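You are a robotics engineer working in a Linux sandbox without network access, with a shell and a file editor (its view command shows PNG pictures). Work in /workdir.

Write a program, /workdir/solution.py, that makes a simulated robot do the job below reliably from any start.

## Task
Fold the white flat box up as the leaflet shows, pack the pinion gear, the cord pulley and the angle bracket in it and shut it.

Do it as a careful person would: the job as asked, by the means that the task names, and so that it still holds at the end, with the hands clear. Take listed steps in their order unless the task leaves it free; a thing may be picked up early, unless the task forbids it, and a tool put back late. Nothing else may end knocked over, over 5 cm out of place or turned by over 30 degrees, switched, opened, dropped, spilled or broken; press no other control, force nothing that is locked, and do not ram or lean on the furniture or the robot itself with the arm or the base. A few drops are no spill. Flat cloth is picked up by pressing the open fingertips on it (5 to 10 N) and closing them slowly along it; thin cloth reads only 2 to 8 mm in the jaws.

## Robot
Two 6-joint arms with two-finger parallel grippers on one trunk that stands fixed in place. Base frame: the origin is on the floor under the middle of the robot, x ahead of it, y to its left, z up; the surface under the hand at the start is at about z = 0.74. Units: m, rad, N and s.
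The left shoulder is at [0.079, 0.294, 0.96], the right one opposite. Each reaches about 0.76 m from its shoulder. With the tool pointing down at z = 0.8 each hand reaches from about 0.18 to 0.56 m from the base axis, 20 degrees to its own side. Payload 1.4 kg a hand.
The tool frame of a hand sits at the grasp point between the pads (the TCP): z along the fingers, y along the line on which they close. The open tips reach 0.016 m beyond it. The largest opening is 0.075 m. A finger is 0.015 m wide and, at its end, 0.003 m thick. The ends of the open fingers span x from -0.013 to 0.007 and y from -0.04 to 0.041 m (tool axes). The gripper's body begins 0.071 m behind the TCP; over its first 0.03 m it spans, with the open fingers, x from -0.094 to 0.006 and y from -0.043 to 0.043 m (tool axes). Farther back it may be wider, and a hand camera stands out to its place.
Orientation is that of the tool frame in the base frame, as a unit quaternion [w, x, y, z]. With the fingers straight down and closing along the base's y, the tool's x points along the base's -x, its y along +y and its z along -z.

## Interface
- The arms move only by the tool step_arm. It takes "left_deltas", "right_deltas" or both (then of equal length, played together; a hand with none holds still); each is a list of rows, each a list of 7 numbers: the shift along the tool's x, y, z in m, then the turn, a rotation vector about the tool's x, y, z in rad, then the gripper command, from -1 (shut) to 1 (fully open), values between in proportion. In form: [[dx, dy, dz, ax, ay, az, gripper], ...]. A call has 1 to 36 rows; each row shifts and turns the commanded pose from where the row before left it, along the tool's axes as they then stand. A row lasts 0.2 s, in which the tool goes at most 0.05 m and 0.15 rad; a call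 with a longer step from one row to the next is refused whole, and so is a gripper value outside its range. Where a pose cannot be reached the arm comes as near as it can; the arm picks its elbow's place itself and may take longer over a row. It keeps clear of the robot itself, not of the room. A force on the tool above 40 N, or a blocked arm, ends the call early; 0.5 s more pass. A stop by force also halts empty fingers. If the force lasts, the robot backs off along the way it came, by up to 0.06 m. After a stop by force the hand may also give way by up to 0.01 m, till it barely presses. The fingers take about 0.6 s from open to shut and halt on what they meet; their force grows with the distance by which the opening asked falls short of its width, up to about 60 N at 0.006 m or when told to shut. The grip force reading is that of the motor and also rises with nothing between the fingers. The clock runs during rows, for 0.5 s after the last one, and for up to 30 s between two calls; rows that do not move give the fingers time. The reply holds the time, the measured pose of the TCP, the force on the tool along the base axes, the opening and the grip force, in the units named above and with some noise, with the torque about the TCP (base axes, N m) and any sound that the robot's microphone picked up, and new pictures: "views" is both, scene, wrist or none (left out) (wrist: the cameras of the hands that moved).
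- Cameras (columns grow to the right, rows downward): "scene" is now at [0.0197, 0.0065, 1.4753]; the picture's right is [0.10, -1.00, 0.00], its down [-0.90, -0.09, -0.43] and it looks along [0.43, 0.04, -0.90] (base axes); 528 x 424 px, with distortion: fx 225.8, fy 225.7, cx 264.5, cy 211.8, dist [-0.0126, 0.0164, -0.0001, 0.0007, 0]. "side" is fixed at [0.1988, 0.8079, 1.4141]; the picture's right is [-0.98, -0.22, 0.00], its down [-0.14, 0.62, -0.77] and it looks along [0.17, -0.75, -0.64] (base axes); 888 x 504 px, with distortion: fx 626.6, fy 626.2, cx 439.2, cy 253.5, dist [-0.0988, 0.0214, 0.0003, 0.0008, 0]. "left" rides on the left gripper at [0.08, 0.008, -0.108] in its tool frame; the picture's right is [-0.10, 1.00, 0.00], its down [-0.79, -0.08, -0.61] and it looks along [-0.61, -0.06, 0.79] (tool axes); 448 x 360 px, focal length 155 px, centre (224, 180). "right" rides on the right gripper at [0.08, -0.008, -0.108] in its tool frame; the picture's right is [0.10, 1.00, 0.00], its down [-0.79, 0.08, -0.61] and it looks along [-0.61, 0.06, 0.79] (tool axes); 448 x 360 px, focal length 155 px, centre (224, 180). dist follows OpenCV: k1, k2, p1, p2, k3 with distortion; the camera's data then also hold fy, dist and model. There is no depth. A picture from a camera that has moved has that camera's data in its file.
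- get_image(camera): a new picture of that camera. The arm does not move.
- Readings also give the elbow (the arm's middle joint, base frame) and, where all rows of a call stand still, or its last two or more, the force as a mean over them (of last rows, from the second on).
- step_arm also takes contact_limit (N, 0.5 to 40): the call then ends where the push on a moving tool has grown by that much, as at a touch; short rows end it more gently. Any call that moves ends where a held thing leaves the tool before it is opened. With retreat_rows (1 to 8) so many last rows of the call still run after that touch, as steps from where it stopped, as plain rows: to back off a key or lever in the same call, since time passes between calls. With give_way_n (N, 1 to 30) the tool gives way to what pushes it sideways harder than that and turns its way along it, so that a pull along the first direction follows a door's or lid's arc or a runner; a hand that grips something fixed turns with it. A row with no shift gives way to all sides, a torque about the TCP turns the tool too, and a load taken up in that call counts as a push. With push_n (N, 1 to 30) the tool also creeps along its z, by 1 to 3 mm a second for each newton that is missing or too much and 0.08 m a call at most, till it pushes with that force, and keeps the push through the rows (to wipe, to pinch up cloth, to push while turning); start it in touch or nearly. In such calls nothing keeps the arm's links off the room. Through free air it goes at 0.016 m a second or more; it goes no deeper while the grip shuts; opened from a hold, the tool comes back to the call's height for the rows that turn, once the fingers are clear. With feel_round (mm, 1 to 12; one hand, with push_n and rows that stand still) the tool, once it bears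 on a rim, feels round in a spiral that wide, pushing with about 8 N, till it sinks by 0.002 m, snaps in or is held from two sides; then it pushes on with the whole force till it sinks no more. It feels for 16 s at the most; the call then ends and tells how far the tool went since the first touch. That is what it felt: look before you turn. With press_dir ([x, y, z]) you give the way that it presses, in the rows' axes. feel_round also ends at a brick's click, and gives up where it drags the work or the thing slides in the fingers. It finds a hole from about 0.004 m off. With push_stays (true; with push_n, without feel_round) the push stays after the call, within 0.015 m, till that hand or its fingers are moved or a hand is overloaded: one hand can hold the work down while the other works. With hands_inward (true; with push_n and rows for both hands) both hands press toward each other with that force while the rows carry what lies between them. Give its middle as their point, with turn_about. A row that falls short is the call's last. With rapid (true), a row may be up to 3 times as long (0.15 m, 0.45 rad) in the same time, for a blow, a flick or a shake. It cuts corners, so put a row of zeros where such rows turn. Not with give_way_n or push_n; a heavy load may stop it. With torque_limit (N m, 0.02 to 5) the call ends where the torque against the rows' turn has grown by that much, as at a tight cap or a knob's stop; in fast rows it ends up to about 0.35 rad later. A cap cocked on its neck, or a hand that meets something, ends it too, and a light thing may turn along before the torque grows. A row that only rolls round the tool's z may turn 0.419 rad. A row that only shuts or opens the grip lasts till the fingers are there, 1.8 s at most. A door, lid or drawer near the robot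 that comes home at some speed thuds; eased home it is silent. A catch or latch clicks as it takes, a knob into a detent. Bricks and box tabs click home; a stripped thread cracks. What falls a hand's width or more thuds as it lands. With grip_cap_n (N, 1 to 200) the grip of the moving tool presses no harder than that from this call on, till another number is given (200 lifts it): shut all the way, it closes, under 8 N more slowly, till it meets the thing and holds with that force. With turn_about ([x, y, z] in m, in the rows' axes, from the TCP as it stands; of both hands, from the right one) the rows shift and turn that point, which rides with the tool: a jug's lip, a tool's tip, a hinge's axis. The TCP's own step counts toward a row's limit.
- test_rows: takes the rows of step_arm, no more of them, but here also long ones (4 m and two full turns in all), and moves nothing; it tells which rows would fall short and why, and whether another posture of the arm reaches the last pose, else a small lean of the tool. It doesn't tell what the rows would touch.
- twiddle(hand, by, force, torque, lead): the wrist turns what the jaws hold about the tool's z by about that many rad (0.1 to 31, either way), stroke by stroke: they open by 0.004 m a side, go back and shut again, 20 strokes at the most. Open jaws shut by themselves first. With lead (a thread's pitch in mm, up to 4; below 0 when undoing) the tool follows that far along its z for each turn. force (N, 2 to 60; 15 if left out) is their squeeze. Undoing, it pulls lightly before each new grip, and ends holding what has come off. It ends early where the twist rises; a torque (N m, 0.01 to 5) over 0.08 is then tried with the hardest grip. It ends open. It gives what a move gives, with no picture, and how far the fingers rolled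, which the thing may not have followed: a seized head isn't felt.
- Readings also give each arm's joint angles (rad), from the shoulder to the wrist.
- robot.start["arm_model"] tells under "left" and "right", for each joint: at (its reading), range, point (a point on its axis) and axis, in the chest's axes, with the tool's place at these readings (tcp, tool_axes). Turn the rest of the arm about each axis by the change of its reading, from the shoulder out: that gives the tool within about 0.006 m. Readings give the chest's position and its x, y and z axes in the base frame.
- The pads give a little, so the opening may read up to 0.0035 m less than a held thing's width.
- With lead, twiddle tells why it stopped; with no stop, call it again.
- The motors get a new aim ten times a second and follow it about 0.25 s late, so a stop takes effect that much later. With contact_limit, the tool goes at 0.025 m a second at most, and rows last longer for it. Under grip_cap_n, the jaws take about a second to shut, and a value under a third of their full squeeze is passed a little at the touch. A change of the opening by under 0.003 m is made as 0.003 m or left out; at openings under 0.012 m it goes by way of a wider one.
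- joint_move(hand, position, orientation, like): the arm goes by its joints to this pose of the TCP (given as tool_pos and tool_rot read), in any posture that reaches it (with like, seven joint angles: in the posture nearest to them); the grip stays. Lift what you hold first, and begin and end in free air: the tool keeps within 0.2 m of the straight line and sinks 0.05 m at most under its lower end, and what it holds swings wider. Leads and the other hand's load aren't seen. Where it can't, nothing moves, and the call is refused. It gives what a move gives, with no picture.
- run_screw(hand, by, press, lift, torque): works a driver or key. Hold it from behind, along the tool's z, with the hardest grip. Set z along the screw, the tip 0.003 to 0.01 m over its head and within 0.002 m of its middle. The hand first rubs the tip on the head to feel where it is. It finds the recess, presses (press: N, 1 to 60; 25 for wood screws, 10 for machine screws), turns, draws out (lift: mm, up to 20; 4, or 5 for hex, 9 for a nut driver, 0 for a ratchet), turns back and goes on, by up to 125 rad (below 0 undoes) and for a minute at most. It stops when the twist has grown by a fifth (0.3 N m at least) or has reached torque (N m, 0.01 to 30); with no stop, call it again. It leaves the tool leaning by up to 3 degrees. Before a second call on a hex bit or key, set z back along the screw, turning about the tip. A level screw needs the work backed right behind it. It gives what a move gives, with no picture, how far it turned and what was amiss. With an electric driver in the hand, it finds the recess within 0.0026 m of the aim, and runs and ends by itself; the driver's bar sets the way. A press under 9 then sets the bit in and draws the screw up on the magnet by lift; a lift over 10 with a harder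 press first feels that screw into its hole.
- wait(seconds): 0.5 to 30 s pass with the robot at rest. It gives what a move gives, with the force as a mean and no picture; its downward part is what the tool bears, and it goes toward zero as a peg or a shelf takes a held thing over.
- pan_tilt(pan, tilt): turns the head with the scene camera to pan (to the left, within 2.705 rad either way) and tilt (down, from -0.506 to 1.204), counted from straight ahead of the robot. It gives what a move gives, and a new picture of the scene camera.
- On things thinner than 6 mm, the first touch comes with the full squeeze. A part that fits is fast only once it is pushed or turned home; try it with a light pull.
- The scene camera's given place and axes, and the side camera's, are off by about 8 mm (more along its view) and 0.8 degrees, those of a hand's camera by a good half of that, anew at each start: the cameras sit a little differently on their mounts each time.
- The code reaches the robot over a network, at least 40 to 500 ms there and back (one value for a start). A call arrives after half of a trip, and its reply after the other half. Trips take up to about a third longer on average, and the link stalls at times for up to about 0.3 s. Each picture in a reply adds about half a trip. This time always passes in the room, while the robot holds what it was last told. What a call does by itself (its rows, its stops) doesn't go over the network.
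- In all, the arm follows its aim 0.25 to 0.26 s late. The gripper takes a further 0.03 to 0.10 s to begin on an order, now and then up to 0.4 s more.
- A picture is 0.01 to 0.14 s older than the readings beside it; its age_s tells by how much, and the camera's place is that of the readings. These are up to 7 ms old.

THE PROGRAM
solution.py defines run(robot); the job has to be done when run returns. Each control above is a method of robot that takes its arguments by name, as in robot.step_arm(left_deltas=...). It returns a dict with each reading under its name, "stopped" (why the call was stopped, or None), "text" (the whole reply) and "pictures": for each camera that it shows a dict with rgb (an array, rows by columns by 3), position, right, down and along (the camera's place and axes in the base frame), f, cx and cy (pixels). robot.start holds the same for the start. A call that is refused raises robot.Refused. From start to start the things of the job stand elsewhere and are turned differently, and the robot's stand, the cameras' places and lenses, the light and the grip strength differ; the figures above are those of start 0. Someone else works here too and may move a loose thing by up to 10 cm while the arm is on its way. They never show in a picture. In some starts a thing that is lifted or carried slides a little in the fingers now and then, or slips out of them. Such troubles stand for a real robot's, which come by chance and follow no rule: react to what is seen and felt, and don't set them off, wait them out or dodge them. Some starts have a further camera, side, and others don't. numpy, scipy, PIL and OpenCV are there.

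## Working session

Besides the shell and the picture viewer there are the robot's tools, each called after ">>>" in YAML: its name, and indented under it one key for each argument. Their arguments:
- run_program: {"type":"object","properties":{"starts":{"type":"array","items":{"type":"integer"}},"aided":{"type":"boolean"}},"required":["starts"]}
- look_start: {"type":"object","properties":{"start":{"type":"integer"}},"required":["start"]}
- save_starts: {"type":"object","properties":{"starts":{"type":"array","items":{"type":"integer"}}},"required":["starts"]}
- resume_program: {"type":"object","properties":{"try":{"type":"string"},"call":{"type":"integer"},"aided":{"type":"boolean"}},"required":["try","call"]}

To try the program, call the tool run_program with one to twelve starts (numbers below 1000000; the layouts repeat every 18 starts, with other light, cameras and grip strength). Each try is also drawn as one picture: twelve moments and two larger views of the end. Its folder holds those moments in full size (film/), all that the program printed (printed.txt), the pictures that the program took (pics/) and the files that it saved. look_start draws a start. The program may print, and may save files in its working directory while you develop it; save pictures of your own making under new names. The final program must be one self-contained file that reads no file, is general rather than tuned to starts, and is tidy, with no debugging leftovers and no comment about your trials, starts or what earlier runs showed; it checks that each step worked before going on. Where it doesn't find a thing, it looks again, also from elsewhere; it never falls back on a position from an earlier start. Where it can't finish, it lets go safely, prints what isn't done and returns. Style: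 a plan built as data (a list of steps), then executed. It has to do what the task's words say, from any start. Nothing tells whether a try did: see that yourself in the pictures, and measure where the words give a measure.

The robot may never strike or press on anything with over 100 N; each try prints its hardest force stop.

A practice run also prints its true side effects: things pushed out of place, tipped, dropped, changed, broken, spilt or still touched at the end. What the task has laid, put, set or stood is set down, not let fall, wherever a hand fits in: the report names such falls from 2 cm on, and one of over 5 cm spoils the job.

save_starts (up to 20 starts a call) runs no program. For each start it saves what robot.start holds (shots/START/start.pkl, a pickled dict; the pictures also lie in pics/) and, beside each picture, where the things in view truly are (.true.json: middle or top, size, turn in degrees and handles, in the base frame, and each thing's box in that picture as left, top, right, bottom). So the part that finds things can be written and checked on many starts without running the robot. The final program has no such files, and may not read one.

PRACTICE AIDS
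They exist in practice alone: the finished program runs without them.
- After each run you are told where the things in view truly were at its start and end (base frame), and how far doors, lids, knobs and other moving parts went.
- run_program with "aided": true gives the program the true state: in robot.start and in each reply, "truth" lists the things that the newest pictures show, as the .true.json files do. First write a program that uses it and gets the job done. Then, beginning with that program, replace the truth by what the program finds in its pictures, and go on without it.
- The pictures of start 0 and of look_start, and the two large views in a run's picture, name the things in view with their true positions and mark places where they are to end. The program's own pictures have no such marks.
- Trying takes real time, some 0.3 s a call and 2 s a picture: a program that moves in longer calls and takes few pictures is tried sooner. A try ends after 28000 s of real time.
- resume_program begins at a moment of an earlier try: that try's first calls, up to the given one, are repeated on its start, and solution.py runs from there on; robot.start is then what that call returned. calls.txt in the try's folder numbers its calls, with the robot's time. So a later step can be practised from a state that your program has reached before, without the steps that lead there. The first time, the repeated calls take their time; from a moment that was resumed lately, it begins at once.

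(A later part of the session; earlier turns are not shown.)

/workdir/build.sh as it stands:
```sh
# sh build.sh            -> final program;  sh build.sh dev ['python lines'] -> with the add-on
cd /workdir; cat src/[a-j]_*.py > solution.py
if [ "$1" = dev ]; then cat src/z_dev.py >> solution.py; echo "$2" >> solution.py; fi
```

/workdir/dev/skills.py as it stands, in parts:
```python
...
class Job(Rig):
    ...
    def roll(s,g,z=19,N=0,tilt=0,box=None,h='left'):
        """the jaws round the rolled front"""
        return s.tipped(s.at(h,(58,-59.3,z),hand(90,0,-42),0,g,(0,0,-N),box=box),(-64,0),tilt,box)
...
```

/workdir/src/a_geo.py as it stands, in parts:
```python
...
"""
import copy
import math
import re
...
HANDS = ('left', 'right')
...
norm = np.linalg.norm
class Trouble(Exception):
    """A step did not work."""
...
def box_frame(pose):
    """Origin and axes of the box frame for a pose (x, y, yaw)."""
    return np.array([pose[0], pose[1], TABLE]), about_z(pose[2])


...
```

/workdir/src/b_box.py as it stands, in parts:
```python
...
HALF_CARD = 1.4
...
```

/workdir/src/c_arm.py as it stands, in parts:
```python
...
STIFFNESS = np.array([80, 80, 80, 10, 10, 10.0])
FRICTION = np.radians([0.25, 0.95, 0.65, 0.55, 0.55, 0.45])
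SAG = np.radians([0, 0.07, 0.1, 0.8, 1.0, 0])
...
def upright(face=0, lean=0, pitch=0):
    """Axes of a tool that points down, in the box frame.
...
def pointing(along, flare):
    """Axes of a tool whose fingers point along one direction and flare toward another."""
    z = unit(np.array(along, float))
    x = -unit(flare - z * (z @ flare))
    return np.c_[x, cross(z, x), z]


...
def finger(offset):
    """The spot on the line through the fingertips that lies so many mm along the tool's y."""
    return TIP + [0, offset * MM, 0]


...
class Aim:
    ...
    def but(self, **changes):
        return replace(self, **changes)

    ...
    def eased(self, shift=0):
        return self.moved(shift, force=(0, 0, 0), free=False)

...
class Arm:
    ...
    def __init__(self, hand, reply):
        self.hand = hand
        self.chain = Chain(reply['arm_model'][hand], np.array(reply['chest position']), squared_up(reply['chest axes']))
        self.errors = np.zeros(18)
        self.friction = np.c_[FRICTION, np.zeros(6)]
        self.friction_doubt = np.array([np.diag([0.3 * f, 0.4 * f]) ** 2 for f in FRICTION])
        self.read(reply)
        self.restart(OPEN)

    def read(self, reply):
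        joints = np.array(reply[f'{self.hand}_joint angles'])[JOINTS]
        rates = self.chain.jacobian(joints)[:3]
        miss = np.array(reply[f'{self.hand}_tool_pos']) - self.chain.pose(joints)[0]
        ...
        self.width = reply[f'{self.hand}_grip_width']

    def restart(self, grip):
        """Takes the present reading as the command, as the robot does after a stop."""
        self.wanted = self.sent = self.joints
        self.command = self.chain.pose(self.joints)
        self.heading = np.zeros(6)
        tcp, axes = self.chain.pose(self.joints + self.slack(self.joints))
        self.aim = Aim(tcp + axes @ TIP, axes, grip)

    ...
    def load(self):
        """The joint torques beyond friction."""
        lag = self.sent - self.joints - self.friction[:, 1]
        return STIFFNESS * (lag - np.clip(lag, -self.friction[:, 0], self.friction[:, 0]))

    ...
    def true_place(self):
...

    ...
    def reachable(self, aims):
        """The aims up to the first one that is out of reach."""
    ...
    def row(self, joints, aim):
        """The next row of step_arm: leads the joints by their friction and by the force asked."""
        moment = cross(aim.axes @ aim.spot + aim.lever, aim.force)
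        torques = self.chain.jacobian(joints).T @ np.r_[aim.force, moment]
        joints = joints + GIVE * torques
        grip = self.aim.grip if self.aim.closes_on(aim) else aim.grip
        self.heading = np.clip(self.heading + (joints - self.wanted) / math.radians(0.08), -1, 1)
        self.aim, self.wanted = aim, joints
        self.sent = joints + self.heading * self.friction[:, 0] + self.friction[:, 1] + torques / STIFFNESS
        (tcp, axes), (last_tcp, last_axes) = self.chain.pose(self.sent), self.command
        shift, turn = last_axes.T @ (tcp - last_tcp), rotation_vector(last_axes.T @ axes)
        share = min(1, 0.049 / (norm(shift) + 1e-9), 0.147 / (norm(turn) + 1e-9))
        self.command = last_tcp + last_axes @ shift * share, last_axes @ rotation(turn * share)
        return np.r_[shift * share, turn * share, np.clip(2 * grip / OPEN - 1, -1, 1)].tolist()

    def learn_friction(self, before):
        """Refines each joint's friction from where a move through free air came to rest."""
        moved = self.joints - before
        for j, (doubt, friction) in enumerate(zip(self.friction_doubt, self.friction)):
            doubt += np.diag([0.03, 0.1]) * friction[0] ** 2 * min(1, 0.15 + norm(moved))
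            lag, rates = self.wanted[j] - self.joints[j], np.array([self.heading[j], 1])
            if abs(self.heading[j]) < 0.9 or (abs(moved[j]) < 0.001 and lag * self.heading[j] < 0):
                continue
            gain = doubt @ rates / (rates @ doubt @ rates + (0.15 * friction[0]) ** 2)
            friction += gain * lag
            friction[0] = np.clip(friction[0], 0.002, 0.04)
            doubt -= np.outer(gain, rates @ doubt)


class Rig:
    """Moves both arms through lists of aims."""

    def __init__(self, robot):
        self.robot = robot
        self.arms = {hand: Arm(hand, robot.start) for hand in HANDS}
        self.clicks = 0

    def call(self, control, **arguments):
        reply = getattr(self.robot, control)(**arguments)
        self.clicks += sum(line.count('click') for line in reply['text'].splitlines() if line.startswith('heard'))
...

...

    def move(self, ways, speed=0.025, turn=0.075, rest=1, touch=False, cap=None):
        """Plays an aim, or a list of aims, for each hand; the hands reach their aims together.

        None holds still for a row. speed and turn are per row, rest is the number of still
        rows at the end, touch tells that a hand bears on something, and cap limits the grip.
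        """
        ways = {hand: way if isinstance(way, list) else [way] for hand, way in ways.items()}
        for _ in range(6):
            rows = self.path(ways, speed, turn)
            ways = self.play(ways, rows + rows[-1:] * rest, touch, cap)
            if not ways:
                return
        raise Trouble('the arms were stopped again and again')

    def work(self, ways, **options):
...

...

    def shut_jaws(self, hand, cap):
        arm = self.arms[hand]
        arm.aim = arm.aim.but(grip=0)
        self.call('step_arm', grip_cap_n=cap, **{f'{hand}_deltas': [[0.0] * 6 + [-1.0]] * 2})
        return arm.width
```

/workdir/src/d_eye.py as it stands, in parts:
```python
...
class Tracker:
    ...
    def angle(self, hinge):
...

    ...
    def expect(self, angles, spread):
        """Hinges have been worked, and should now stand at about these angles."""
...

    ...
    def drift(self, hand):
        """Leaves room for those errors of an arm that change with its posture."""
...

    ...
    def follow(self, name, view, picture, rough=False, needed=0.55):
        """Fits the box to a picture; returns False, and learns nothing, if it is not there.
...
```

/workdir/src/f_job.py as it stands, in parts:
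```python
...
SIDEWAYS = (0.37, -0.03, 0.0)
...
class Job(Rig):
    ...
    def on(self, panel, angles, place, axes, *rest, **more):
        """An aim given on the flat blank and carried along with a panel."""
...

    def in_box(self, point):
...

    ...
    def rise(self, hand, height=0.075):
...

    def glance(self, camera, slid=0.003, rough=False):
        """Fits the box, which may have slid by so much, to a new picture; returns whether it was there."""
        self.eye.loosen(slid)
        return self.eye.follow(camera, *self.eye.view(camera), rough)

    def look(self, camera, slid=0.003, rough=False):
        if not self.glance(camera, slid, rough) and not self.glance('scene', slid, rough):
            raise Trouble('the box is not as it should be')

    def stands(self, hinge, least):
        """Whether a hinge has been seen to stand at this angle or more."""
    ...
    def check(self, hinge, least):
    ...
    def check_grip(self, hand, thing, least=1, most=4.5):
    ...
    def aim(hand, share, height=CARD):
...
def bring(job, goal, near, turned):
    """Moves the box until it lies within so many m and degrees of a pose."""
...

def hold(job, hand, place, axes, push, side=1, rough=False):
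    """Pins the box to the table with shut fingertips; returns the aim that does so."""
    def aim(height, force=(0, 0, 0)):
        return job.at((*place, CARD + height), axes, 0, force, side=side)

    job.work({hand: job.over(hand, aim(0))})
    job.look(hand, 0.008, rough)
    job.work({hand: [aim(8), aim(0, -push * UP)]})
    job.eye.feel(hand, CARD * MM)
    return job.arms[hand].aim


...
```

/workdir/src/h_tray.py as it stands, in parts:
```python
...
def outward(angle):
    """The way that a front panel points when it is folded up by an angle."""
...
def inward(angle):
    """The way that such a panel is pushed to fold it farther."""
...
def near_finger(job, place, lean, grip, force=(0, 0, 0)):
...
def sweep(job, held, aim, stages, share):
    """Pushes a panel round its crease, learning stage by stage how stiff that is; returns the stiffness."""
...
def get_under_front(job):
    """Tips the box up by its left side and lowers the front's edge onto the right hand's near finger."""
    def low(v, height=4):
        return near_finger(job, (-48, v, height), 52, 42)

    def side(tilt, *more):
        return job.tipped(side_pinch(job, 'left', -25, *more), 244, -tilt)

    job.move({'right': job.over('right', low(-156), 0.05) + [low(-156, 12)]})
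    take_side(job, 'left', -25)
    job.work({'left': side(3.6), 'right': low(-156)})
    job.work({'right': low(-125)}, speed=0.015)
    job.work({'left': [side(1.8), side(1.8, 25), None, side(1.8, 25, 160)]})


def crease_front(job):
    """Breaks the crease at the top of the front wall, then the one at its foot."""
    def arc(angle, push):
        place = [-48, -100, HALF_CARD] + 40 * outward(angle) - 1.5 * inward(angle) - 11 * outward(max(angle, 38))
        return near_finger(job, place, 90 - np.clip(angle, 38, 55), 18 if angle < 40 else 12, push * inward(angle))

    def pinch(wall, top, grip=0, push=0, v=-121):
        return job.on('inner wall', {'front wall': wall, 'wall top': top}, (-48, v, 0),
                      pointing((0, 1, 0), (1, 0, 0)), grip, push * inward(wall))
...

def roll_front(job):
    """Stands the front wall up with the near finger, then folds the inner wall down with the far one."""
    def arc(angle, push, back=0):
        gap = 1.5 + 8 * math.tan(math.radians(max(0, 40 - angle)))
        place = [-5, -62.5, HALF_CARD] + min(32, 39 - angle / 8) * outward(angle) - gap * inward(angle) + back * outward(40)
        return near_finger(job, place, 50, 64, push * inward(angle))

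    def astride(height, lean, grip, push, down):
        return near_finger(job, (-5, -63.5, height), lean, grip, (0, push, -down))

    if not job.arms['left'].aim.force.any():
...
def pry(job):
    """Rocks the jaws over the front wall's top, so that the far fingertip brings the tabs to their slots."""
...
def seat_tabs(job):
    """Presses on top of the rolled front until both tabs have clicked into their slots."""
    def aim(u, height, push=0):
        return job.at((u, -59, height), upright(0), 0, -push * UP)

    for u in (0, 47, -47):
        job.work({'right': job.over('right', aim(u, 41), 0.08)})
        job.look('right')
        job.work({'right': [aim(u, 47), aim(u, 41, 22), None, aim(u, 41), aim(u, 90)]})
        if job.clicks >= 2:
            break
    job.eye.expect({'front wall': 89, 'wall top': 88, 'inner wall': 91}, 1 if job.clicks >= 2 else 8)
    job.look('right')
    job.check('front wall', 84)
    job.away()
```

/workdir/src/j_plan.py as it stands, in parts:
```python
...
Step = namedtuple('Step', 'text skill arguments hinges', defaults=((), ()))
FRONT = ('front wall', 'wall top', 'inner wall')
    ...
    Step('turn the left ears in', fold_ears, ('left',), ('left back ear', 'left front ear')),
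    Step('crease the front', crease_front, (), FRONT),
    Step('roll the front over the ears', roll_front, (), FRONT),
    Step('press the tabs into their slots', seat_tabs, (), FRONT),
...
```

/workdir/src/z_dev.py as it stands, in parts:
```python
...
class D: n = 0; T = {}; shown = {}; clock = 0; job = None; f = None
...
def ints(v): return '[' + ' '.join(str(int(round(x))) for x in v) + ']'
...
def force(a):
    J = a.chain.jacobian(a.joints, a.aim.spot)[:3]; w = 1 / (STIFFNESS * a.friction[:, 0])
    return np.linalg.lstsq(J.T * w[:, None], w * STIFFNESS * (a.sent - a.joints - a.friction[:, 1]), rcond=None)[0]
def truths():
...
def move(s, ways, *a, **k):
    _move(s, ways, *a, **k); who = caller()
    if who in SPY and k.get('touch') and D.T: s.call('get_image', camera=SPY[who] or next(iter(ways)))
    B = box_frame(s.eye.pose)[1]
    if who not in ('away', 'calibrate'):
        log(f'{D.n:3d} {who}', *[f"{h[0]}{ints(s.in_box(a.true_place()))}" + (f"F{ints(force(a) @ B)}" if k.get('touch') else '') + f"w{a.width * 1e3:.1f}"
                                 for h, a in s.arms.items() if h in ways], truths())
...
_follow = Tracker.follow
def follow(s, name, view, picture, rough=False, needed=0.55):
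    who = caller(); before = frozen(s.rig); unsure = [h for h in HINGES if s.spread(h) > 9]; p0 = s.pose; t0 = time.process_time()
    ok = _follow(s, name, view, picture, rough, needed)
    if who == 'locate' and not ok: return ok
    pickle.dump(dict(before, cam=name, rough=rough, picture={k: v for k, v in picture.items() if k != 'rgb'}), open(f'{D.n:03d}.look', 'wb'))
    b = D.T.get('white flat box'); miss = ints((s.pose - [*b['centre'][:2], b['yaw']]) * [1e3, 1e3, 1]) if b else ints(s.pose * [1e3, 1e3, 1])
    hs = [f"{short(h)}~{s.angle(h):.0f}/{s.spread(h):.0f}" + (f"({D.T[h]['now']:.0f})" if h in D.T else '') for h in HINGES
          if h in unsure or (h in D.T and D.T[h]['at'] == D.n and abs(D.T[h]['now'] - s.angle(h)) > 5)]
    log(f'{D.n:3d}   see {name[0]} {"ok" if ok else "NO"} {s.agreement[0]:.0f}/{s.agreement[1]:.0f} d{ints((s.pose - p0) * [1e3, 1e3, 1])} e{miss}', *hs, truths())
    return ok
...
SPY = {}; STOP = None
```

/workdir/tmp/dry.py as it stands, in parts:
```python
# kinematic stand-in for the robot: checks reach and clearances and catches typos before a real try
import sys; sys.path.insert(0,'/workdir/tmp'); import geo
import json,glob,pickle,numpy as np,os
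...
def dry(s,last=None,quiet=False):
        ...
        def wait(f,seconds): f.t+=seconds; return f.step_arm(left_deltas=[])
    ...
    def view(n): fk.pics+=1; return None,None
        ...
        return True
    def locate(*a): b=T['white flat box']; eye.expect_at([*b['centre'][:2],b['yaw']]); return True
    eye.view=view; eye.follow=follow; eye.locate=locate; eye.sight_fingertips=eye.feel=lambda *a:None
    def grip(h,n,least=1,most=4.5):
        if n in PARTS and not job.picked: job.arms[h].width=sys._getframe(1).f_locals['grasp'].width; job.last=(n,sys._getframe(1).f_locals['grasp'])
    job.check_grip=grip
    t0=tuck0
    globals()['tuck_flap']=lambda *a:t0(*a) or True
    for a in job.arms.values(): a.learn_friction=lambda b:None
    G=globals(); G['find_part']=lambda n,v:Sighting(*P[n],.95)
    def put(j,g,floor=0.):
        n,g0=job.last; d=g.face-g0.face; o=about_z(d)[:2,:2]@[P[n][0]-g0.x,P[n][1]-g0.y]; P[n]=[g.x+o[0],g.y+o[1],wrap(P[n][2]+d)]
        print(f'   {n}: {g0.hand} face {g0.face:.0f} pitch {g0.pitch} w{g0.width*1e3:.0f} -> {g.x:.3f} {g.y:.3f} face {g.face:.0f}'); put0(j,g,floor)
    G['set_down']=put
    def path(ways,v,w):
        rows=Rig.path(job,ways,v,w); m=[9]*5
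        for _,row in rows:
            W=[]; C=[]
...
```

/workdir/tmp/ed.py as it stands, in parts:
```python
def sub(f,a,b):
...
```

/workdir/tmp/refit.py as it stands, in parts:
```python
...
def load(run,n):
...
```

```bash
cd /workdir; cat tmp/ed.py; cat > tmp/p1.py <<'EOF'
import sys; sys.path.insert(0,'/workdir/tmp')
from ed import sub
sub('c_arm','FRICTION = np.radians([0.25, 0.95, 0.65, 0.55, 0.55, 0.45])','FRICTION = np.radians([0.27, 0.72, 0.6, 0.45, 0.52, 0.46])')
sub('c_arm','''        self.friction = np.c_[FRICTION, np.zeros(6)]
        self.friction_doubt = np.array([np.diag([0.3 * f, 0.4 * f]) ** 2 for f in FRICTION])
''','')
sub('c_arm','''        lag = self.sent - self.joints - self.friction[:, 1]
        return STIFFNESS * (lag - np.clip(lag, -self.friction[:, 0], self.friction[:, 0]))''','''        lag = self.sent - self.joints
        return STIFFNESS * (lag - np.clip(lag, -FRICTION, FRICTION))''')
sub('c_arm','self.heading * self.friction[:, 0] + self.friction[:, 1] + torques','self.heading * FRICTION + torques')
s=open('/workdir/src/c_arm.py').read()
a=s.index('\n    def learn_friction'); b=s.index('\n\nclass Rig')
s=s[:a]+s[b:]
a=s.index('    def move(self, ways'); b=s.index('    def shut_jaws')
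s=s[:a]+'''    def move(self, ways, speed=0.025, turn=0.075, rest=1, cap=None):
        """Plays an aim, or a list of aims, for each hand; the hands reach their aims together.

        None holds still for a row. speed and turn are per row, rest is the number of still
        rows at the end, and cap limits the grip.
        """
        ways = {hand: way if isinstance(way, list) else [way] for hand, way in ways.items()}
        for _ in range(6):
            rows = self.path(ways, speed, turn)
            ways = self.play(ways, rows + rows[-1:] * rest, cap)
            if not ways:
                return
        raise Trouble('the arms were stopped again and again')

    def play(self, ways, rows, cap):
        """Sends rows; returns what is left of the ways if card slipping from the jaws ends them early."""
        for first in range(0, len(rows), 36):
            part = rows[first:first + 36]
            arguments = {f'{hand}_deltas': [self.arms[hand].row(*row[hand]) for _, row in part] for hand in ways}
            try:
                reply = self.call('step_arm', **arguments, **({'grip_cap_n': cap} if cap else {}))
            except self.robot.Refused as refusal:
                self.anchor({hand: self.arms[hand].width for hand in ways})
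                raise Trouble(f'a move was refused: {refusal}')
            if reply['stopped']:
                number = re.search(r'stopped in row (\\d+)', reply['text'])
                index, row = part[min(int(number[1]), len(part)) - 1 if number else 0]
                aims = {hand: row[hand][1] if hand in row else arm.aim for hand, arm in self.arms.items()}
                self.anchor({hand: aim.grip for hand, aim in aims.items()})
                if 'left the tool' not in reply['text']:
                    raise Trouble(f"an arm was {reply['stopped']}")
                return {hand: [aim] + ways.get(hand, [])[index:] for hand, aim in aims.items()
                        if hand in ways or aim.force.any()}
            if 'out of reach' in reply['text']:
                self.anchor({hand: self.arms[hand].aim.grip for hand in ways})
                raise Trouble('an arm fell short of its aim')
        return None

    def anchor(self, grips):
        """Sets the robot's command to where the arms are, after rows that it did not follow."""
        for hand, grip in grips.items():
            arm = self.arms[hand]
            arm.restart(grip)
            tcp, axes = arm.command
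            with contextlib.suppress(self.robot.Refused):
                self.call('joint_move', hand=hand, position=tcp.tolist(), like=np.insert(arm.sent, 2, 0).tolist(),
                          orientation=np.roll(Rotation.from_matrix(axes).as_quat(), 1).tolist())

'''+s[b:]
s=s.replace('"""Takes the present reading as the command, as the robot does after a stop."""','"""Takes the present reading as the command."""')
open('/workdir/src/c_arm.py','w').write(s)
sub('a_geo','import copy\n','import contextlib\nimport copy\n')
import glob
for f in glob.glob('/workdir/src/[d-j]_*.py'):
    s=open(f).read(); open(f,'w').write(s.replace('.work(','.move('))
sub('z_dev',"w = 1 / (STIFFNESS * a.friction[:, 0])","w = 1 / (STIFFNESS * FRICTION)")
sub('z_dev',"(a.sent - a.joints - a.friction[:, 1])","(a.sent - a.joints)")
sub('z_dev',"if who in SPY and k.get('touch') and D.T:","if who in SPY and D.T:")
sub('z_dev',"""(f"F{ints(force(a) @ B)}" if k.get('touch') else '')""","""(f"F{ints(force(a) @ B)}" if a.aim.force.any() or abs(force(a)).max() > 4.5 else '')""")
s=open('/workdir/tmp/dry.py').read().replace("    for a in job.arms.values(): a.learn_friction=lambda b:None\n",""); open('/workdir/tmp/dry.py','w').write(s)
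EOF
python3 tmp/p1.py; grep -n "copy\." src/[a-j]*; sed -n 1,400p src/d_eye.py
```

```text
def sub(f,a,b):
    f='/workdir/'+(f if '/' in f else f'src/{f}.py'); s=open(f).read(); assert s.count(a)==1,(f,a,s.count(a)); open(f,'w').write(s.replace(a,b))
src/d_eye.py:297:            if self.follow(name, copy.copy(view), picture, needed=0.7) and self.agreement[0] > most:
# ---------------------------------------------------------------- seeing the box

WORK_AREA = np.array([[0.24, -0.45], [0.60, 0.45]])
Edges = namedtuple('Edges', 'rates offsets weights expected owner')


def pick_up(image, pixels):
    """An image's values at sub-pixel places, given as rows by columns by 2."""
    return cv2.remap(image, np.float32(pixels - 0.5), None, cv2.INTER_LINEAR, borderMode=cv2.BORDER_CONSTANT)


def table_grid(xs, ys, cell):
    x, y = np.meshgrid(np.arange(*xs, cell), np.arange(*ys, cell), indexing='ij')
    return np.stack([x, y, np.full_like(x, TABLE)], -1)


def robot_mask(camera, size, rig):
    """1 where neither arm can be in the picture."""
    mask = np.ones(size, np.float32)
    for arm in rig.arms.values():
        tcp, axes, joints, _ = arm.chain.frames(arm.true_joints())
        pieces = [piece @ axes.T + tcp for piece in hand_pieces(arm.width)]
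        if norm(camera.position - tcp) < 0.15:
            pieces = pieces[:4]
        else:
            cube = np.array(block(*[(-0.035, 0.035)] * 3))
            pieces += [np.vstack([a + cube, b + cube]) for a, b in zip(joints, joints[1:])]
        for piece in pieces:
            piece = piece[camera.depth(piece) > 0.02]
            if len(piece) > 2:
                cv2.fillConvexPoly(mask, cv2.convexHull(np.int32(camera.project(piece))), 0)
    return cv2.erode(mask, np.ones((5, 5)), borderValue=0)


class View:
    """A picture, prepared for telling card from wood.

    pallor is the blue that is left once the wood's share of the red is taken off: it is
    near zero on wood and on cut edges, lit or not, and well above zero on the card's faces.
    """

    def __init__(self, rgb, camera, rig):
        self.rgb, self.camera = np.float32(rgb), camera
        self.free = robot_mask(camera, rgb.shape[:2], rig)
        red, _, blue = cv2.split(self.rgb)
        spots = table_grid(*WORK_AREA.T, 0.01)
        reds, blues, free = pick_up(cv2.merge([red, blue, self.free]), camera.project(spots)).T
        wood = (free > 0.9) & (camera.depth(spots).T > 0.03) & (reds > 60) & (blues < 0.7 * reds)
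        self.wood = np.median(blues[wood] / reds[wood]) if wood.sum() > 30 else 0.45
        self.shade = 0.7 * np.percentile(reds[wood], 70) if wood.sum() > 30 else 0
        pallor = (blue - self.wood * red) / (1 - self.wood)
        self.layers = cv2.merge([cv2.GaussianBlur(pallor, (0, 0), 0.5), cv2.GaussianBlur(red, (0, 0), 0.5), self.free])

    def cardness(self):
        """1 on what is coloured like card, -1 on wood, 0 on the rest."""
        pallor, red, free = cv2.split(self.layers)
        share = pallor / np.maximum(red, 1)
        return free * np.where(share < 0.35, -1.0 * (red > 50), 1.0 * (share < 1.4) * (pallor > 75))


def visible_edges(shape, camera, view):
    """The edge points that a picture should show, as a border against wood or as a dark line."""
    points, outward, normal = shape.edges()
    eye = camera.position
    sight = unit(points - eye)
    across = cross(sight, cross(normal, outward))
    spread = norm(across, axis=1)
    across = unit(across) * np.where(dot(across, outward) < 0, -1, 1)[:, None]
    pixels = camera.project(points)
    keep = (camera.depth(points) > 0.04) & (spread > 0.25) & (pick_up(view.free, pixels[None])[0] > 0.9)
    points, outward, normal, sight, across, pixels, spread, owner, creased = (
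        a[keep] for a in (points, outward, normal, sight, across, pixels, spread, BLANK.owner, BLANK.creased))
    step = camera.project(points + MM * across) - pixels
    scale = norm(step, axis=1)
    face = np.where(creased, HALF_CARD, -HALF_CARD * dot(normal, across) * np.sign(dot(normal, sight)))
    probes = [points + (k * (abs(face) + gap / scale) * MM)[:, None] * across for k, gap in ((0, 0), (-1, 2), (1, 1), (1, 4))]
    here, inside, *outside = shape.first_hit(eye, np.vstack(probes)).reshape(4, -1)
    outside = np.minimum(*outside)
    ground = camera.through(points, TABLE)[:, :2]
    on_wood = np.isinf(outside) & (abs(ground - WORK_AREA.mean(0)) < np.ptp(WORK_AREA, axis=0) / 2 + 0.03).all(1)
    shown = (here > -0.003) & np.isfinite(inside)
    border = shown & on_wood
    line = shown & ~on_wood & ~creased & (outside > 0.008) & (face * scale < -0.3)
    keep = border | line
    points = points + (face * border * MM)[:, None] * across
    weight = np.minimum(1, 4 * scale * spread / 3) * np.where(creased, 0.5, 1)
    return [a[keep] for a in (points, across, step / scale[:, None], scale, border, -face * scale, weight, owner)]


def edge_offsets(view, pixels, directions, border, reach):
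    """How far along each direction the nearest good edge of the expected kind lies; nan for none."""
    along = np.arange(-math.ceil(reach.max()) - 3.5, math.ceil(reach.max()) + 3.6, 0.5)
    pallor, red, free = cv2.split(pick_up(view.layers, pixels[:, None] + along[:, None] * directions[:, None]))

    def at(layer, shift):
        return layer[:, 7 + shift:layer.shape[1] - 7 + shift]

    inner, outer = at(pallor, -4), at(pallor, 4)
    fall = at(pallor, -1) - at(pallor, 1)
    is_border = ((inner > 0.5 * at(red, -4)) & (inner < 1.5 * at(red, -4)) & (inner > 35)
                 & (outer < 0.55 * inner) & (at(pallor, 6) < 0.5 * at(red, 6)) & (fall > 0.13 * inner))
    banks = np.minimum(np.maximum(at(pallor, -3), at(pallor, -6)), np.maximum(at(pallor, 3), at(pallor, 6)))
    floor = (at(pallor, -1) + at(pallor, 0) + at(pallor, 1)) / 3
    is_line = (banks > 35) & (floor < 0.75 * banks)
    signal = np.where(border[:, None], fall, -floor)
    before, peak, after = signal[:, :-2], signal[:, 1:-1], signal[:, 2:]
    good = (np.where(border[:, None], is_border, is_line) & (at(free, -5) * at(free, 5) > 0.9))[:, 1:-1]
    offsets = along[8:-8] + 0.25 * (before - after) / np.minimum(before - 2 * peak + after, -1e-6)
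    offsets[~(good & (peak >= before) & (peak > after)) | (abs(offsets) > reach[:, None])] = np.inf
    nearest = offsets[np.arange(len(offsets)), abs(offsets).argmin(1)]
    return np.where(np.isinf(nearest), np.nan, nearest)


def fingertip(rgb, guess):
    """The pixel of an open finger's very end, or None."""
    left, top = int(guess[0]) - 16, int(guess[1]) - 14
    patch = cv2.resize(np.float32(rgb[top:top + 36, left:left + 32].max(2)), None, fx=4, fy=4,
                       interpolation=cv2.INTER_CUBIC)
    dark, ground = np.percentile(patch[-24:], 15), np.median(patch[:16])
    for _ in range(2):
        labels = cv2.connectedComponents(np.uint8(patch < (dark + ground) / 2))[1]
        if not labels[-1].any() or ground < dark + 30:
            return None
        rows, columns = np.nonzero(labels == np.bincount(labels[-1][labels[-1] > 0]).argmax())
        end, columns = rows.min(), columns[rows < rows.min() + 8]
        if end < 12 or np.ptp(columns) > 28:
            return None
        middle = int(columns.mean())
        ground = np.median(patch[end - 12:end - 6, max(0, middle - 8):middle + 8])
    return np.array([left + (columns.mean() + 0.5) / 4, top + end / 4])


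class Tracker:
    """A Kalman filter over the box's pose and angles and the errors of the arms and cameras.

    The last seven values belong to one picture alone: a small shift and turn of its
    camera, and how far its blur moves the borders outward.
    """
    SLOTS = {'left': slice(0, 18), 'right': slice(18, 36), 'scene': slice(36, 42)}
    POSE, BOX, PICTURE = slice(42, 45), slice(42, 59), slice(59, 66)
    ARM_DOUBT = np.r_[[0.02, 0.035, 0.035], [0.045] * 3, [0.006, 0.004, 0.007], [0.01] * 3, np.radians([0.01, 0.04, 0.05, 0.3, 0.5, 0.01])]

    def __init__(self, rig):
        self.rig = rig
        self.state = np.zeros(66)
        self.doubt = np.diag(np.r_[self.ARM_DOUBT, self.ARM_DOUBT, [0.008] * 3, [0.012] * 3,
                                   0.03, 0.03, 5, [0.2] * len(HINGES), [1] * 7] ** 2)
        for hand in HANDS:
            self.trust_readings(hand)

    def trust_readings(self, hand):
        """A hand may be turned by degrees from its reading, but its tips are off by millimetres only."""
        arm = self.rig.arms[hand]
        joints, _ = arm.solve(Aim([0.33, -0.17 * SIGN[hand], TABLE], about_z(SQUARE) @ upright()))
        rates = arm.chain.jacobian(joints)[:3]
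        rates, miss = np.c_[rates, np.zeros((3, 6)), rates * arm.chain.weight(joints)], -rates @ arm.slack(joints)
        self.measure(self.SLOTS[hand], rates, miss, 0.004)

    @property
    def pose(self):
        return self.state[self.POSE].copy()

    @staticmethod
    def slot(hinge):
        return Tracker.POSE.stop + HINGES.index(hinge)

    def angle(self, hinge):
        return self.state[self.slot(hinge)]

    def spread(self, hinge):
        return math.sqrt(self.doubt[self.slot(hinge), self.slot(hinge)])

    def shape(self, state=None):
        values = (self.state if state is None else state)[self.BOX]
        return Shape(values[:3], dict(zip(HINGES, values[3:])))

    def forget(self, slots, values, spreads):
        self.state[slots], self.doubt[slots, :], self.doubt[:, slots] = values, 0, 0
        self.doubt[slots, slots] = np.square(spreads)

    def expect(self, angles, spread):
        """Hinges have been worked, and should now stand at about these angles."""
        self.forget([self.slot(hinge) for hinge in angles], list(angles.values()), spread)

    def expect_at(self, pose, spread=0.008):
        self.forget(np.r_[self.POSE], pose, [spread, spread, 500 * spread])

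    def loosen(self, shift):
        """The box may have slid by about this much, and its folds may have given a little."""
        slots = np.r_[self.POSE]
        self.doubt[slots, slots] += np.square([shift, shift, 400 * shift])
        slots = [self.slot(hinge) for hinge in HINGES if abs(self.angle(hinge)) > 4 and self.spread(hinge) < 4]
        self.doubt[slots, slots] += (400 * shift) ** 2

    def adopt(self, state, doubt):
        self.state, self.doubt = state, (doubt + doubt.T) / 2
        for hand, arm in self.rig.arms.items():
            (tcp, axes) = arm.chain.pose(arm.wanted + arm.slack(arm.wanted))
            arm.errors = state[self.SLOTS[hand]].copy()
            new_tcp, new_axes = arm.chain.pose(arm.wanted + arm.slack(arm.wanted))
            shift = new_tcp - tcp + (new_axes - axes) @ arm.aim.spot
            arm.aim = arm.aim.moved(shift, axes=new_axes @ axes.T @ arm.aim.axes)

    def measure(self, slots, rates, misses, noise):
        full = np.zeros((len(misses), len(self.state)))
        full[:, slots] = rates
        gain = self.doubt @ full.T @ np.linalg.inv(full @ self.doubt @ full.T + noise ** 2 * np.eye(len(misses)))
        self.adopt(self.state + gain @ misses, self.doubt - gain @ full @ self.doubt)

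    def feel(self, hand, height):
        """A fingertip bears on something of this height; returns whether it is about there."""
        arm = self.rig.arms[hand]
        miss = TABLE + height - arm.true_place()[2]
        if abs(miss) < 0.007:
            self.drift(hand)
            self.measure(self.SLOTS[hand], arm.rates(arm.aim.spot)[2:3], [miss], 0.0006)
        return abs(miss) < 0.007

    def drift(self, hand):
        """Leaves room for those errors of an arm that change with its posture."""
        slots = np.r_[self.SLOTS[hand]][:6]
        self.doubt[slots, slots] += np.radians([0.02, 0.04, 0.04, 0.08, 0.08, 0.05]) ** 2

    def sight_fingertips(self, hand, view):
        """Ties a hand's camera to its open fingertips."""
        def seen_from(errors):
            spot, turn = MOUNT[hand]
            return Camera(view.camera.lens, spot + errors[6:9], rotation(errors[9:12]) @ turn).project(tips).ravel()

        tips, errors = np.array([[5, -39.1, 16.5], [5, 39.1, 16.5]]) * MM, self.rig.arms[hand].errors
        guess = seen_from(errors)
        rates = np.array([seen_from(errors + step) - guess for step in 1e-5 * np.eye(18)]).T / 1e-5
        found = [fingertip(view.rgb, pixel) for pixel in guess.reshape(2, 2)]
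        if all(pixel is not None for pixel in found):
            misses, slots = np.ravel(found) - guess, self.SLOTS[hand]
            if misses @ np.linalg.solve(rates @ self.doubt[slots, slots] @ rates.T + 0.4 * np.eye(4), misses) < 25:
                self.measure(slots, rates, misses, 0.45)

    def camera(self, name, picture):
        lens = {key: picture[key] for key in ('f', 'fy', 'cx', 'cy', 'dist') if key in picture}
        if name in HANDS:
            return self.rig.arms[name].camera(lens)
        given = Camera(lens, np.array(picture['position']), squared_up([picture[k] for k in ('right', 'down', 'along')]))
        return given.nudged(self.state[self.SLOTS[name]]), np.eye(6)

    def view(self, name):
        picture = self.rig.call('get_image', camera=name)['pictures'][name]
        return View(picture['rgb'], self.camera(name, picture)[0], self.rig), picture

    def follow(self, name, view, picture, rough=False, needed=0.55):
        """Fits the box to a picture; returns False, and learns nothing, if it is not there.

        A rough fit is for a box that may not lie quite flat, and is trusted less.
        """
        strain = 6 if rough else 1
        if name in HANDS:
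            self.drift(name)
            strain += norm(self.rig.arms[name].load()[3:]) / 0.4
        wobble = [0.0006 * strain] * 3 + [0.003 * strain] * 3 if name in HANDS else [0.0005 * strain] * 6
        self.forget(np.r_[self.PICTURE], 0, wobble + [0.25])
        fit = Fit(self, name, view, *self.camera(name, picture))
        state, doubt = fit.best([hinge for hinge in HINGES if self.spread(hinge) > 9])
        self.agreement = fit.agreement(state)
        if self.agreement[0] < 15 or self.agreement[0] < needed * self.agreement[1]:
            return False
        view.camera = fit.camera_for(state)
        self.adopt(state, doubt)
        return True

    def candidates(self, view, yaws, near, radius):
        """The likeliest poses of the box within a radius of a place, from a top view of the table."""
        cell, half = 0.004, 75
        ground = table_grid(*((c - radius - half * cell, c + radius + half * cell) for c in near), cell)
        seen = pick_up(np.float32(view.cardness()), view.camera.project(ground))
        state, found = self.state.copy(), []
        for yaw in yaws:
            state[self.POSE] = *near, yaw
            stencil = np.zeros((2 * half + 1, 2 * half + 1), np.uint8)
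            for outline in self.shape(state).outlines():
                shadow = (view.camera.through(outline, TABLE)[:, :2] - near) / cell + half
                cv2.fillPoly(stencil, [np.int32(shadow[:, ::-1] * 8)], 1, shift=3)
            stencil = 3.0 * stencil - 2.0 * cv2.dilate(stencil, np.ones((11, 11)))
            scores = cv2.matchTemplate(seen, np.float32(stencil), cv2.TM_CCORR)
            i, j = np.unravel_index(scores.argmax(), scores.shape)
            found.append((scores[i, j], *ground[i + half, j + half, :2], yaw))
        poses = []
        for _, *pose in sorted(found, reverse=True):
            if all(abs(wrap(pose[2] - other[2])) > 15 for other in poses):
                poses.append(pose)
        return poses[:4]

    def locate(self, name, view, picture, yaws, near, radius):
        """Looks for the box afresh; returns whether it was found."""
        known, best, most = (self.state.copy(), self.doubt.copy()), None, 0
        for pose in self.candidates(view, yaws, np.array(near), radius):
            self.expect_at(pose)
            if self.follow(name, copy.copy(view), picture, needed=0.7) and self.agreement[0] > most:
                best, most = (self.state, self.doubt), self.agreement[0]
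            self.adopt(known[0].copy(), known[1])
        self.adopt(*(best or known))
        return best is not None


class Fit:
    """The fit of the tracker's state to the card's edges in one picture."""

    def __init__(self, tracker, name, view, camera, camera_rates):
        self.tracker, self.view, self.camera = tracker, view, camera
        self.prior, self.doubt = tracker.state.copy(), tracker.doubt
        self.knowledge = np.linalg.inv(self.doubt)
        self.camera_rates = np.zeros((6, len(self.prior)))
        self.camera_rates[:, tracker.SLOTS[name]] = camera_rates
        self.camera_rates[:, -7:-1] = np.eye(6)
        self.noise = 1.0 if name in HANDS else 0.6

    def camera_for(self, state):
        return self.camera.nudged(self.camera_rates @ (state - self.prior))

    def edges(self, state, reach):
        """The edges found within reach (px) of where a state puts them, and how they move with it.

        The line along a shaded wall's top may show only as the border of the card behind it.
        """
        shape, camera = self.tracker.shape(state), self.camera_for(state)
        points, across, directions, scale, border, half, weights, owner = visible_edges(shape, camera, self.view)
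        if not len(points):
            return Edges(np.zeros((0, len(state))), *np.zeros((4, 0)))
        rates = -np.c_[across, cross(points - camera.position, across)] @ self.camera_rates
        rates[:, Tracker.BOX] = shape.rates(points, owner, across)
        rates *= (scale / MM)[:, None]
        rates[:, -1] = border
        reach = np.minimum(reach, 1.5 + 3 * np.sqrt(dot(rates @ self.doubt, rates)))
        pixels = camera.project(points) + state[-1] * border[:, None] * directions
        offsets = edge_offsets(self.view, pixels, directions, border, reach)
        shaded = ~border & np.isnan(offsets)
        if shaded.any():
            rims = pixels + half[:, None] * directions
            offsets[shaded] = -edge_offsets(self.view, rims[shaded], -directions[shaded], shaded[shaded], reach[shaded])
        found = points + across * (np.nan_to_num(offsets) / scale * MM)[:, None]
        offsets[~border & shape.in_slot(camera.through(found, TABLE + 0.002))] = np.nan
        lit = pick_up(self.view.layers, (pixels - 2.5 * directions)[None])[0, :, 1] > self.view.shade
        return Edges(rates, offsets, weights, border & (lit | np.isfinite(offsets)), owner)

    def settle(self, state, reaches):
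        """Moves a state onto the edges, looking less and less far for them."""
        for reach in reaches:
            edges = self.edges(state, reach)
            found = np.isfinite(edges.offsets)
            rates, offsets, step = edges.rates[found], edges.offsets[found], np.zeros(len(state))
            for tolerance in np.maximum(0.6 * self.noise, reach / np.array([2, 4, 6, 8])):
                weights = edges.weights[found] / (1 + ((offsets - rates @ step) / tolerance) ** 2)
                weights /= max(self.noise, reach / 5) ** 2
                knowledge = self.knowledge + rates.T @ (weights[:, None] * rates)
                step = np.linalg.solve(knowledge, rates.T @ (weights * offsets) + self.knowledge @ (self.prior - state))
            state = state + step
        return state, np.linalg.inv(knowledge)

    def agreement(self, state):
        """How much of the border is found, and how much should be; in deep shade it need not be."""
        edges = self.edges(state, 1.5)
        return (edges.weights * edges.expected) @ np.isfinite(edges.offsets), edges.weights @ edges.expected

    def score(self, state, reach=1.5):
        edges = self.edges(state, reach)
        support = np.nan_to_num(1.4 - 0.5 * (edges.offsets / reach) ** 2) - 0.4
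        return edges.weights @ support - (state - self.prior) @ self.knowledge @ (state - self.prior)

    def best(self, unsure):
        """The best state and its doubt; the unsure hinges are tried through their whole range."""
        state = max((self.settle(self.prior, reaches)[0] for reaches in ((24, 12, 6, 3), (5, 3))), key=self.score)
        for hinge in unsure:
            slot = self.tracker.slot(hinge)
            span = min(2.5 * self.tracker.spread(hinge), 110)
            trials = np.tile(state, (2 * int(span / 5) + 2, 1))
            trials[1:, slot] = self.prior[slot] + 5 * np.arange(-int(span / 5), int(span / 5) + 1)
            state, _ = self.settle(max(trials, key=lambda trial: self.score(trial, 3)), (4,))
        return self.settle(state, (3, 2))
```

```bash
cd /workdir; cat > tmp/p2.py <<'EOF'
import sys; sys.path.insert(0,'/workdir/tmp')
from ed import sub
sub('d_eye','''    def follow(self, name, view, picture, rough=False, needed=0.55):
        """Fits the box to a picture; returns False, and learns nothing, if it is not there.

        A rough fit is for a box that may not lie quite flat, and is trusted less.
        """
        strain = 6 if rough else 1
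        if name in HANDS:
            self.drift(name)
            strain += norm(self.rig.arms[name].load()[3:]) / 0.4
        wobble = [0.0006 * strain] * 3 + [0.003 * strain] * 3 if name in HANDS else [0.0005 * strain] * 6
''','''    def follow(self, name, view, picture, needed=0.55):
        """Fits the box to a picture; returns False, and learns nothing, if it is not there."""
        wobble = [0.0005] * 6
        if name in HANDS:
            self.drift(name)
            strain = 1 + norm(self.rig.arms[name].load()[3:]) / 0.4
            wobble = [0.0006 * strain] * 3 + [0.003 * strain] * 3
''')
sub('f_job','''    def glance(self, camera, slid=0.003, rough=False):''','''    def glance(self, camera, slid=0.003):''')
sub('f_job','''*self.eye.view(camera), rough)''','''*self.eye.view(camera))''')
sub('f_job','''    def look(self, camera, slid=0.003, rough=False):
        if not self.glance(camera, slid, rough) and not self.glance('scene', slid, rough):''','''    def look(self, camera, slid=0.003):
        if not self.glance(camera, slid) and not self.glance('scene', slid):''')
sub('f_job','push, side=1, rough=False):','push, side=1, look=True):')
sub('f_job','''    job.look(hand, 0.008, rough)
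''','''    if look:
        job.look(hand, 0.008)
''')
sub('z_dev','def follow(s, name, view, picture, rough=False, needed=0.55):','def follow(s, name, view, picture, needed=0.55):')
sub('z_dev','_follow(s, name, view, picture, rough, needed)','_follow(s, name, view, picture, needed)')
sub('z_dev','cam=name, rough=rough, ','cam=name, ')
s=open('/workdir/src/h_tray.py').read()
a=s.index('def crease_front'); b=s.index('def pry')
s=s[:a]+'''def strip_pinch(job, wall, top, grip=0, push=0, v=-121):
    """The jaws astride the inner wall, for angles of the front wall and of the crease at its top."""
    return job.on('inner wall', {'front wall': wall, 'wall top': top}, (-48, v, 0),
                  pointing((0, 1, 0), (1, 0, 0)), grip, push * inward(wall))


def strip_angle(job):
    return job.eye.angle('wall top') + 0.8 * job.eye.angle('inner wall')


def crease_top(job):
    """Breaks the crease at the top of the front wall, which the left hand pins down."""
    def arc(angle, push):
        place = [-48, -100, HALF_CARD] + 40 * outward(angle) - 1.5 * inward(angle) - 11 * outward(max(angle, 38))
        return near_finger(job, place, 90 - np.clip(angle, 38, 55), 18 if angle < 40 else 12, push * inward(angle))

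    if strip_angle(job) > 42:
        return
    bring(job, SIDEWAYS, 0.025, 6)
    get_under_front(job)
    held = hold(job, 'left', (3, -76), upright(-90, -42), 23, look=False)
    job.eye.expect({'wall top': max(10, strip_angle(job)), 'inner wall': 7}, 6)
    job.look('left', 0.008)
    job.eye.expect({'wall top': 56}, 14)
    job.eye.expect({'inner wall': 2}, 2)
    job.move({'right': near_finger(job, (-48, -127, 4), 52, 22)})
    sweep(job, held, arc, [[(20, 3), (42, 5.4)], [(60, 6.6), (75, 6.8)], [(90, 6.8), (102, 6.8)]], 0.15)
    job.wait(6)
    way = [arc(85, 3.5), arc(64, 0.5), strip_pinch(job, 0, 62, 28), strip_pinch(job, 0, 62, 28, v=-170)]
    job.move({'right': way, 'left': held}, speed=0.018)
    job.move({'left': [held.eased(), held.eased(box_frame(job.eye.pose)[1] @ [0, 0.04, 0.05])]})
    job.look('right')
    if strip_angle(job) < 42:
        raise Trouble('the inner wall does not stay up')


def pin_base(job):
    if not job.arms['left'].aim.force.any():
        bring(job, SIDEWAYS, 0.03, 8)
        hold(job, 'left', (-8, 32), upright(-90, -35), 20)
    return job.arms['left'].aim


def crease_foot(job):
    """Pinches the raised inner wall and lifts the front wall by it."""
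    def astride(grip, v=-121):
        return strip_pinch(job, job.eye.angle('front wall'), strip_angle(job) + 3, grip, v=v)

    if job.stands('front wall', 16):
        return
    pin_base(job)
    job.move({'right': [job.rise('right'), astride(30, -170).but(free=True)]})
    job.look('right')
    job.move({'right': [astride(30), astride(14), astride(0), None]}, rest=2)
    job.check_grip('right', 'inner wall')
    job.eye.expect({'front wall': 22, 'wall top': 56}, 10)
    way = job.arms['right'].reachable([strip_pinch(job, wall, 66 - wall / 8, 0, min(3, wall / 8)) for wall in range(8, 53, 4)])
    job.move({'right': way[:-1:4] + way[-1:]}, turn=0.1, rest=5)
    job.move({'right': [strip_pinch(job, 27, 62), strip_pinch(job, 27, 62, 28), None, strip_pinch(job, 27, 62, 28, v=-160)]},
             turn=0.12)
    job.look('right')
    job.check('front wall', 15)


def stand_front(job, held):
    """Pushes the front wall upright with the near finger; returns how hard that has to push."""
    def arc(angle, push, back=0):
        gap = 1.5 + 8 * math.tan(math.radians(max(0, 40 - angle)))
        place = [-5, -62.5, HALF_CARD] + min(32, 39 - angle / 8) * outward(angle) - gap * inward(angle) + back * outward(40)
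        return near_finger(job, place, 50, 64, push * inward(angle))

    def stage(*shares):
        bends = (85 - first) * np.array(shares)
        return list(zip(first + bends, np.interp(bends, [0, 5, 23, 36, 52, 63], [0, 1.5, 4.2, 5.5, 6.3, 6.5])))

    first = np.clip(job.eye.angle('front wall'), 19, 60)
    job.move({'right': [job.rise('right', 0.1), arc(first - 10, 0, 50).but(free=True)]})
    job.eye.expect({'wall top': 57, 'inner wall': first / 3 - 3}, 7)
    job.look('right')
    return sweep(job, held, arc, [[(first - 10, 0)] + stage(0.08, 0.37, 0.57), stage(0.82, 1)], 0.4) * stage(1)[0][1]


def roll_front(job):
    """Stands the front wall up, then folds the inner wall down over the ears with the far finger."""
    def astride(height, lean, grip, push, down):
        return near_finger(job, (-5, face, height), lean, grip, (0, push, -down))

    def near_tip():
        return job.in_box(job.arms['right'].true_place())

    if job.stands('front wall', 80):
        return
    held, face = pin_base(job), -63.5
    push = stand_front(job, held)
    job.clicks = 0
    job.eye.expect({'front wall': 89, 'wall top': 82, 'inner wall': 96}, 7)
    job.eye.expect({f'{half} {panel}': 89 for half in HANDS for panel in ('side', 'front ear')}, 3)
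    job.move({'right': [astride(27, 55, 50, 0.95 * push, 0), astride(27, 55, 37, 0.85 * push, 0)]}, speed=0.012)
    face = np.clip(near_tip()[1] - 2.5, -67, -59)
    for stage in ((28, 37, 35, 0.6 * push, 7), (28, 24, 32, 0.5, 12), (26, 8, 29, -0.5, 11), (22, 0, 26, 0, 9)):
        job.move({'right': astride(*stage), 'left': held}, speed=0.012, rest=2)
    if near_tip()[2] > 25:
        raise Trouble('the inner wall is caught on the ears')
    for grip, down in ((17, 6), (6, 5)):
        job.move({'right': astride(20, 0, grip, 0, down)}, speed=0.012, rest=2)
    job.check_grip('right', 'rolled front', 6.5, 12)
    frame = box_frame(job.eye.pose)[1]
    job.move({'left': [held.eased(), held.eased(frame @ [0, 0.03, 0.05]), held.eased(frame @ [0, 0.09, 0.05])]})
    pry(job)
    job.look('right', 0.008)
    job.check('front wall', 80)


'''+s[b:]
s=s.replace('''    for u in (0, 47, -47):
''','''    roll_front(job)
    for u in (0, 47, -47):
''')
open('/workdir/src/h_tray.py','w').write(s)
sub('h_tray','''low(-125)}, speed''','''low(-123)}, speed''')
sub('j_plan',"""    Step('crease the front', crease_front, (), FRONT),
""","""    Step("crease the front wall's top", crease_top, (), ('wall top',)),
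    Step("crease the front wall's foot", crease_foot, (), FRONT[:2]),
""")
EOF
python3 tmp/p2.py; sed -i 's/, *d\[.rough.\]//; s/,rough//' tmp/refit.py tmp/batch.py; grep -n rough tmp/refit.py tmp/batch.py src/*; python3 tmp/dry.py 5 | tail -32
```

```text
src/a_geo.py:4:hinge angles and the errors of the arms and cameras through the pictures.
src/a_geo.py:121:        """Where the rays through pixels meet a level plane; far away for rays that do not."""
src/a_geo.py:126:        return self.through(self.position + np.c_[flat, np.ones(len(flat))] @ self.axes.T, height)
src/a_geo.py:128:    def through(self, points, height):
src/c_arm.py:44:    """The spot on the line through the fingertips that lies so many mm along the tool's y."""
src/c_arm.py:247:    """Moves both arms through lists of aims."""
src/d_eye.py:79:    ground = camera.through(points, TABLE)[:, :2]
src/d_eye.py:277:                shadow = (view.camera.through(outline, TABLE)[:, :2] - near) / cell + half
src/d_eye.py:337:        offsets[~border & shape.in_slot(camera.through(found, TABLE + 0.002))] = np.nan
src/d_eye.py:366:        """The best state and its doubt; the unsure hinges are tried through their whole range."""
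src/e_parts.py:53:    rough = max(map(tried, range(-180, 180, 12)), key=lambda seen: seen.match)
src/e_parts.py:54:    return max(map(tried, rough.yaw + np.arange(-8, 9, 2)), key=lambda seen: seen.match)
find the flat box 2s 1 calls 1 pics
learn the arms' errors 24s 8 calls 8 pics
   pinion gear: left face -15 pitch 0 w39 -> 0.320 0.360 face 0
set the pinion gear aside 36s 14 calls 13 pics
   cord pulley: right face 0 pitch 12 w37 -> 0.320 -0.360 face 0
set the cord pulley aside 50s 21 calls 15 pics
   angle bracket: right face 76 pitch 0 w28 -> 0.420 -0.360 face 0
set the angle bracket aside 64s 27 calls 17 pics
bring the box before the robot 75s 31 calls 19 pics
refine the arms' errors 95s 38 calls 26 pics
stand the right side up 138s 50 calls 31 pics
stand the left side up 181s 62 calls 36 pics
turn the right ears in 241s 77 calls 41 pics
turn the left ears in 300s 92 calls 46 pics
crease the front wall's top 354s 113 calls 51 pics
crease the front wall's foot 368s 119 calls 54 pics
roll the front over the ears 399s 134 calls 56 pics
press the tabs into their slots 411s 137 calls 58 pics
   pinion gear: left face 0 pitch 0 w39 -> 0.318 -0.016 face 0
pack the pinion gear 424s 143 calls 61 pics
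   cord pulley: right face 0 pitch 0 w37 -> 0.360 -0.040 face 0
pack the cord pulley 440s 150 calls 64 pics
   angle bracket: right face 0 pitch 0 w28 -> 0.402 -0.012 face 0
pack the angle bracket 454s 156 calls 67 pics
raise the back 480s 166 calls 70 pics
fold the lid's right wing in 507s 173 calls 73 pics
fold the lid's left wing in 538s 180 calls 76 pics
fold the lid's flap in 554s 186 calls 79 pics
shut the lid 600s 203 calls 83 pics
5 ok 600
```

```bash
cd /workdir; sh build.sh dev 'SPY={"roll_front":"left","raise_back":"scene","lower_lid":"scene","tuck_flap":"scene","shut_lid":"scene"}; TRIES=2'
```

```text
(no output)
```

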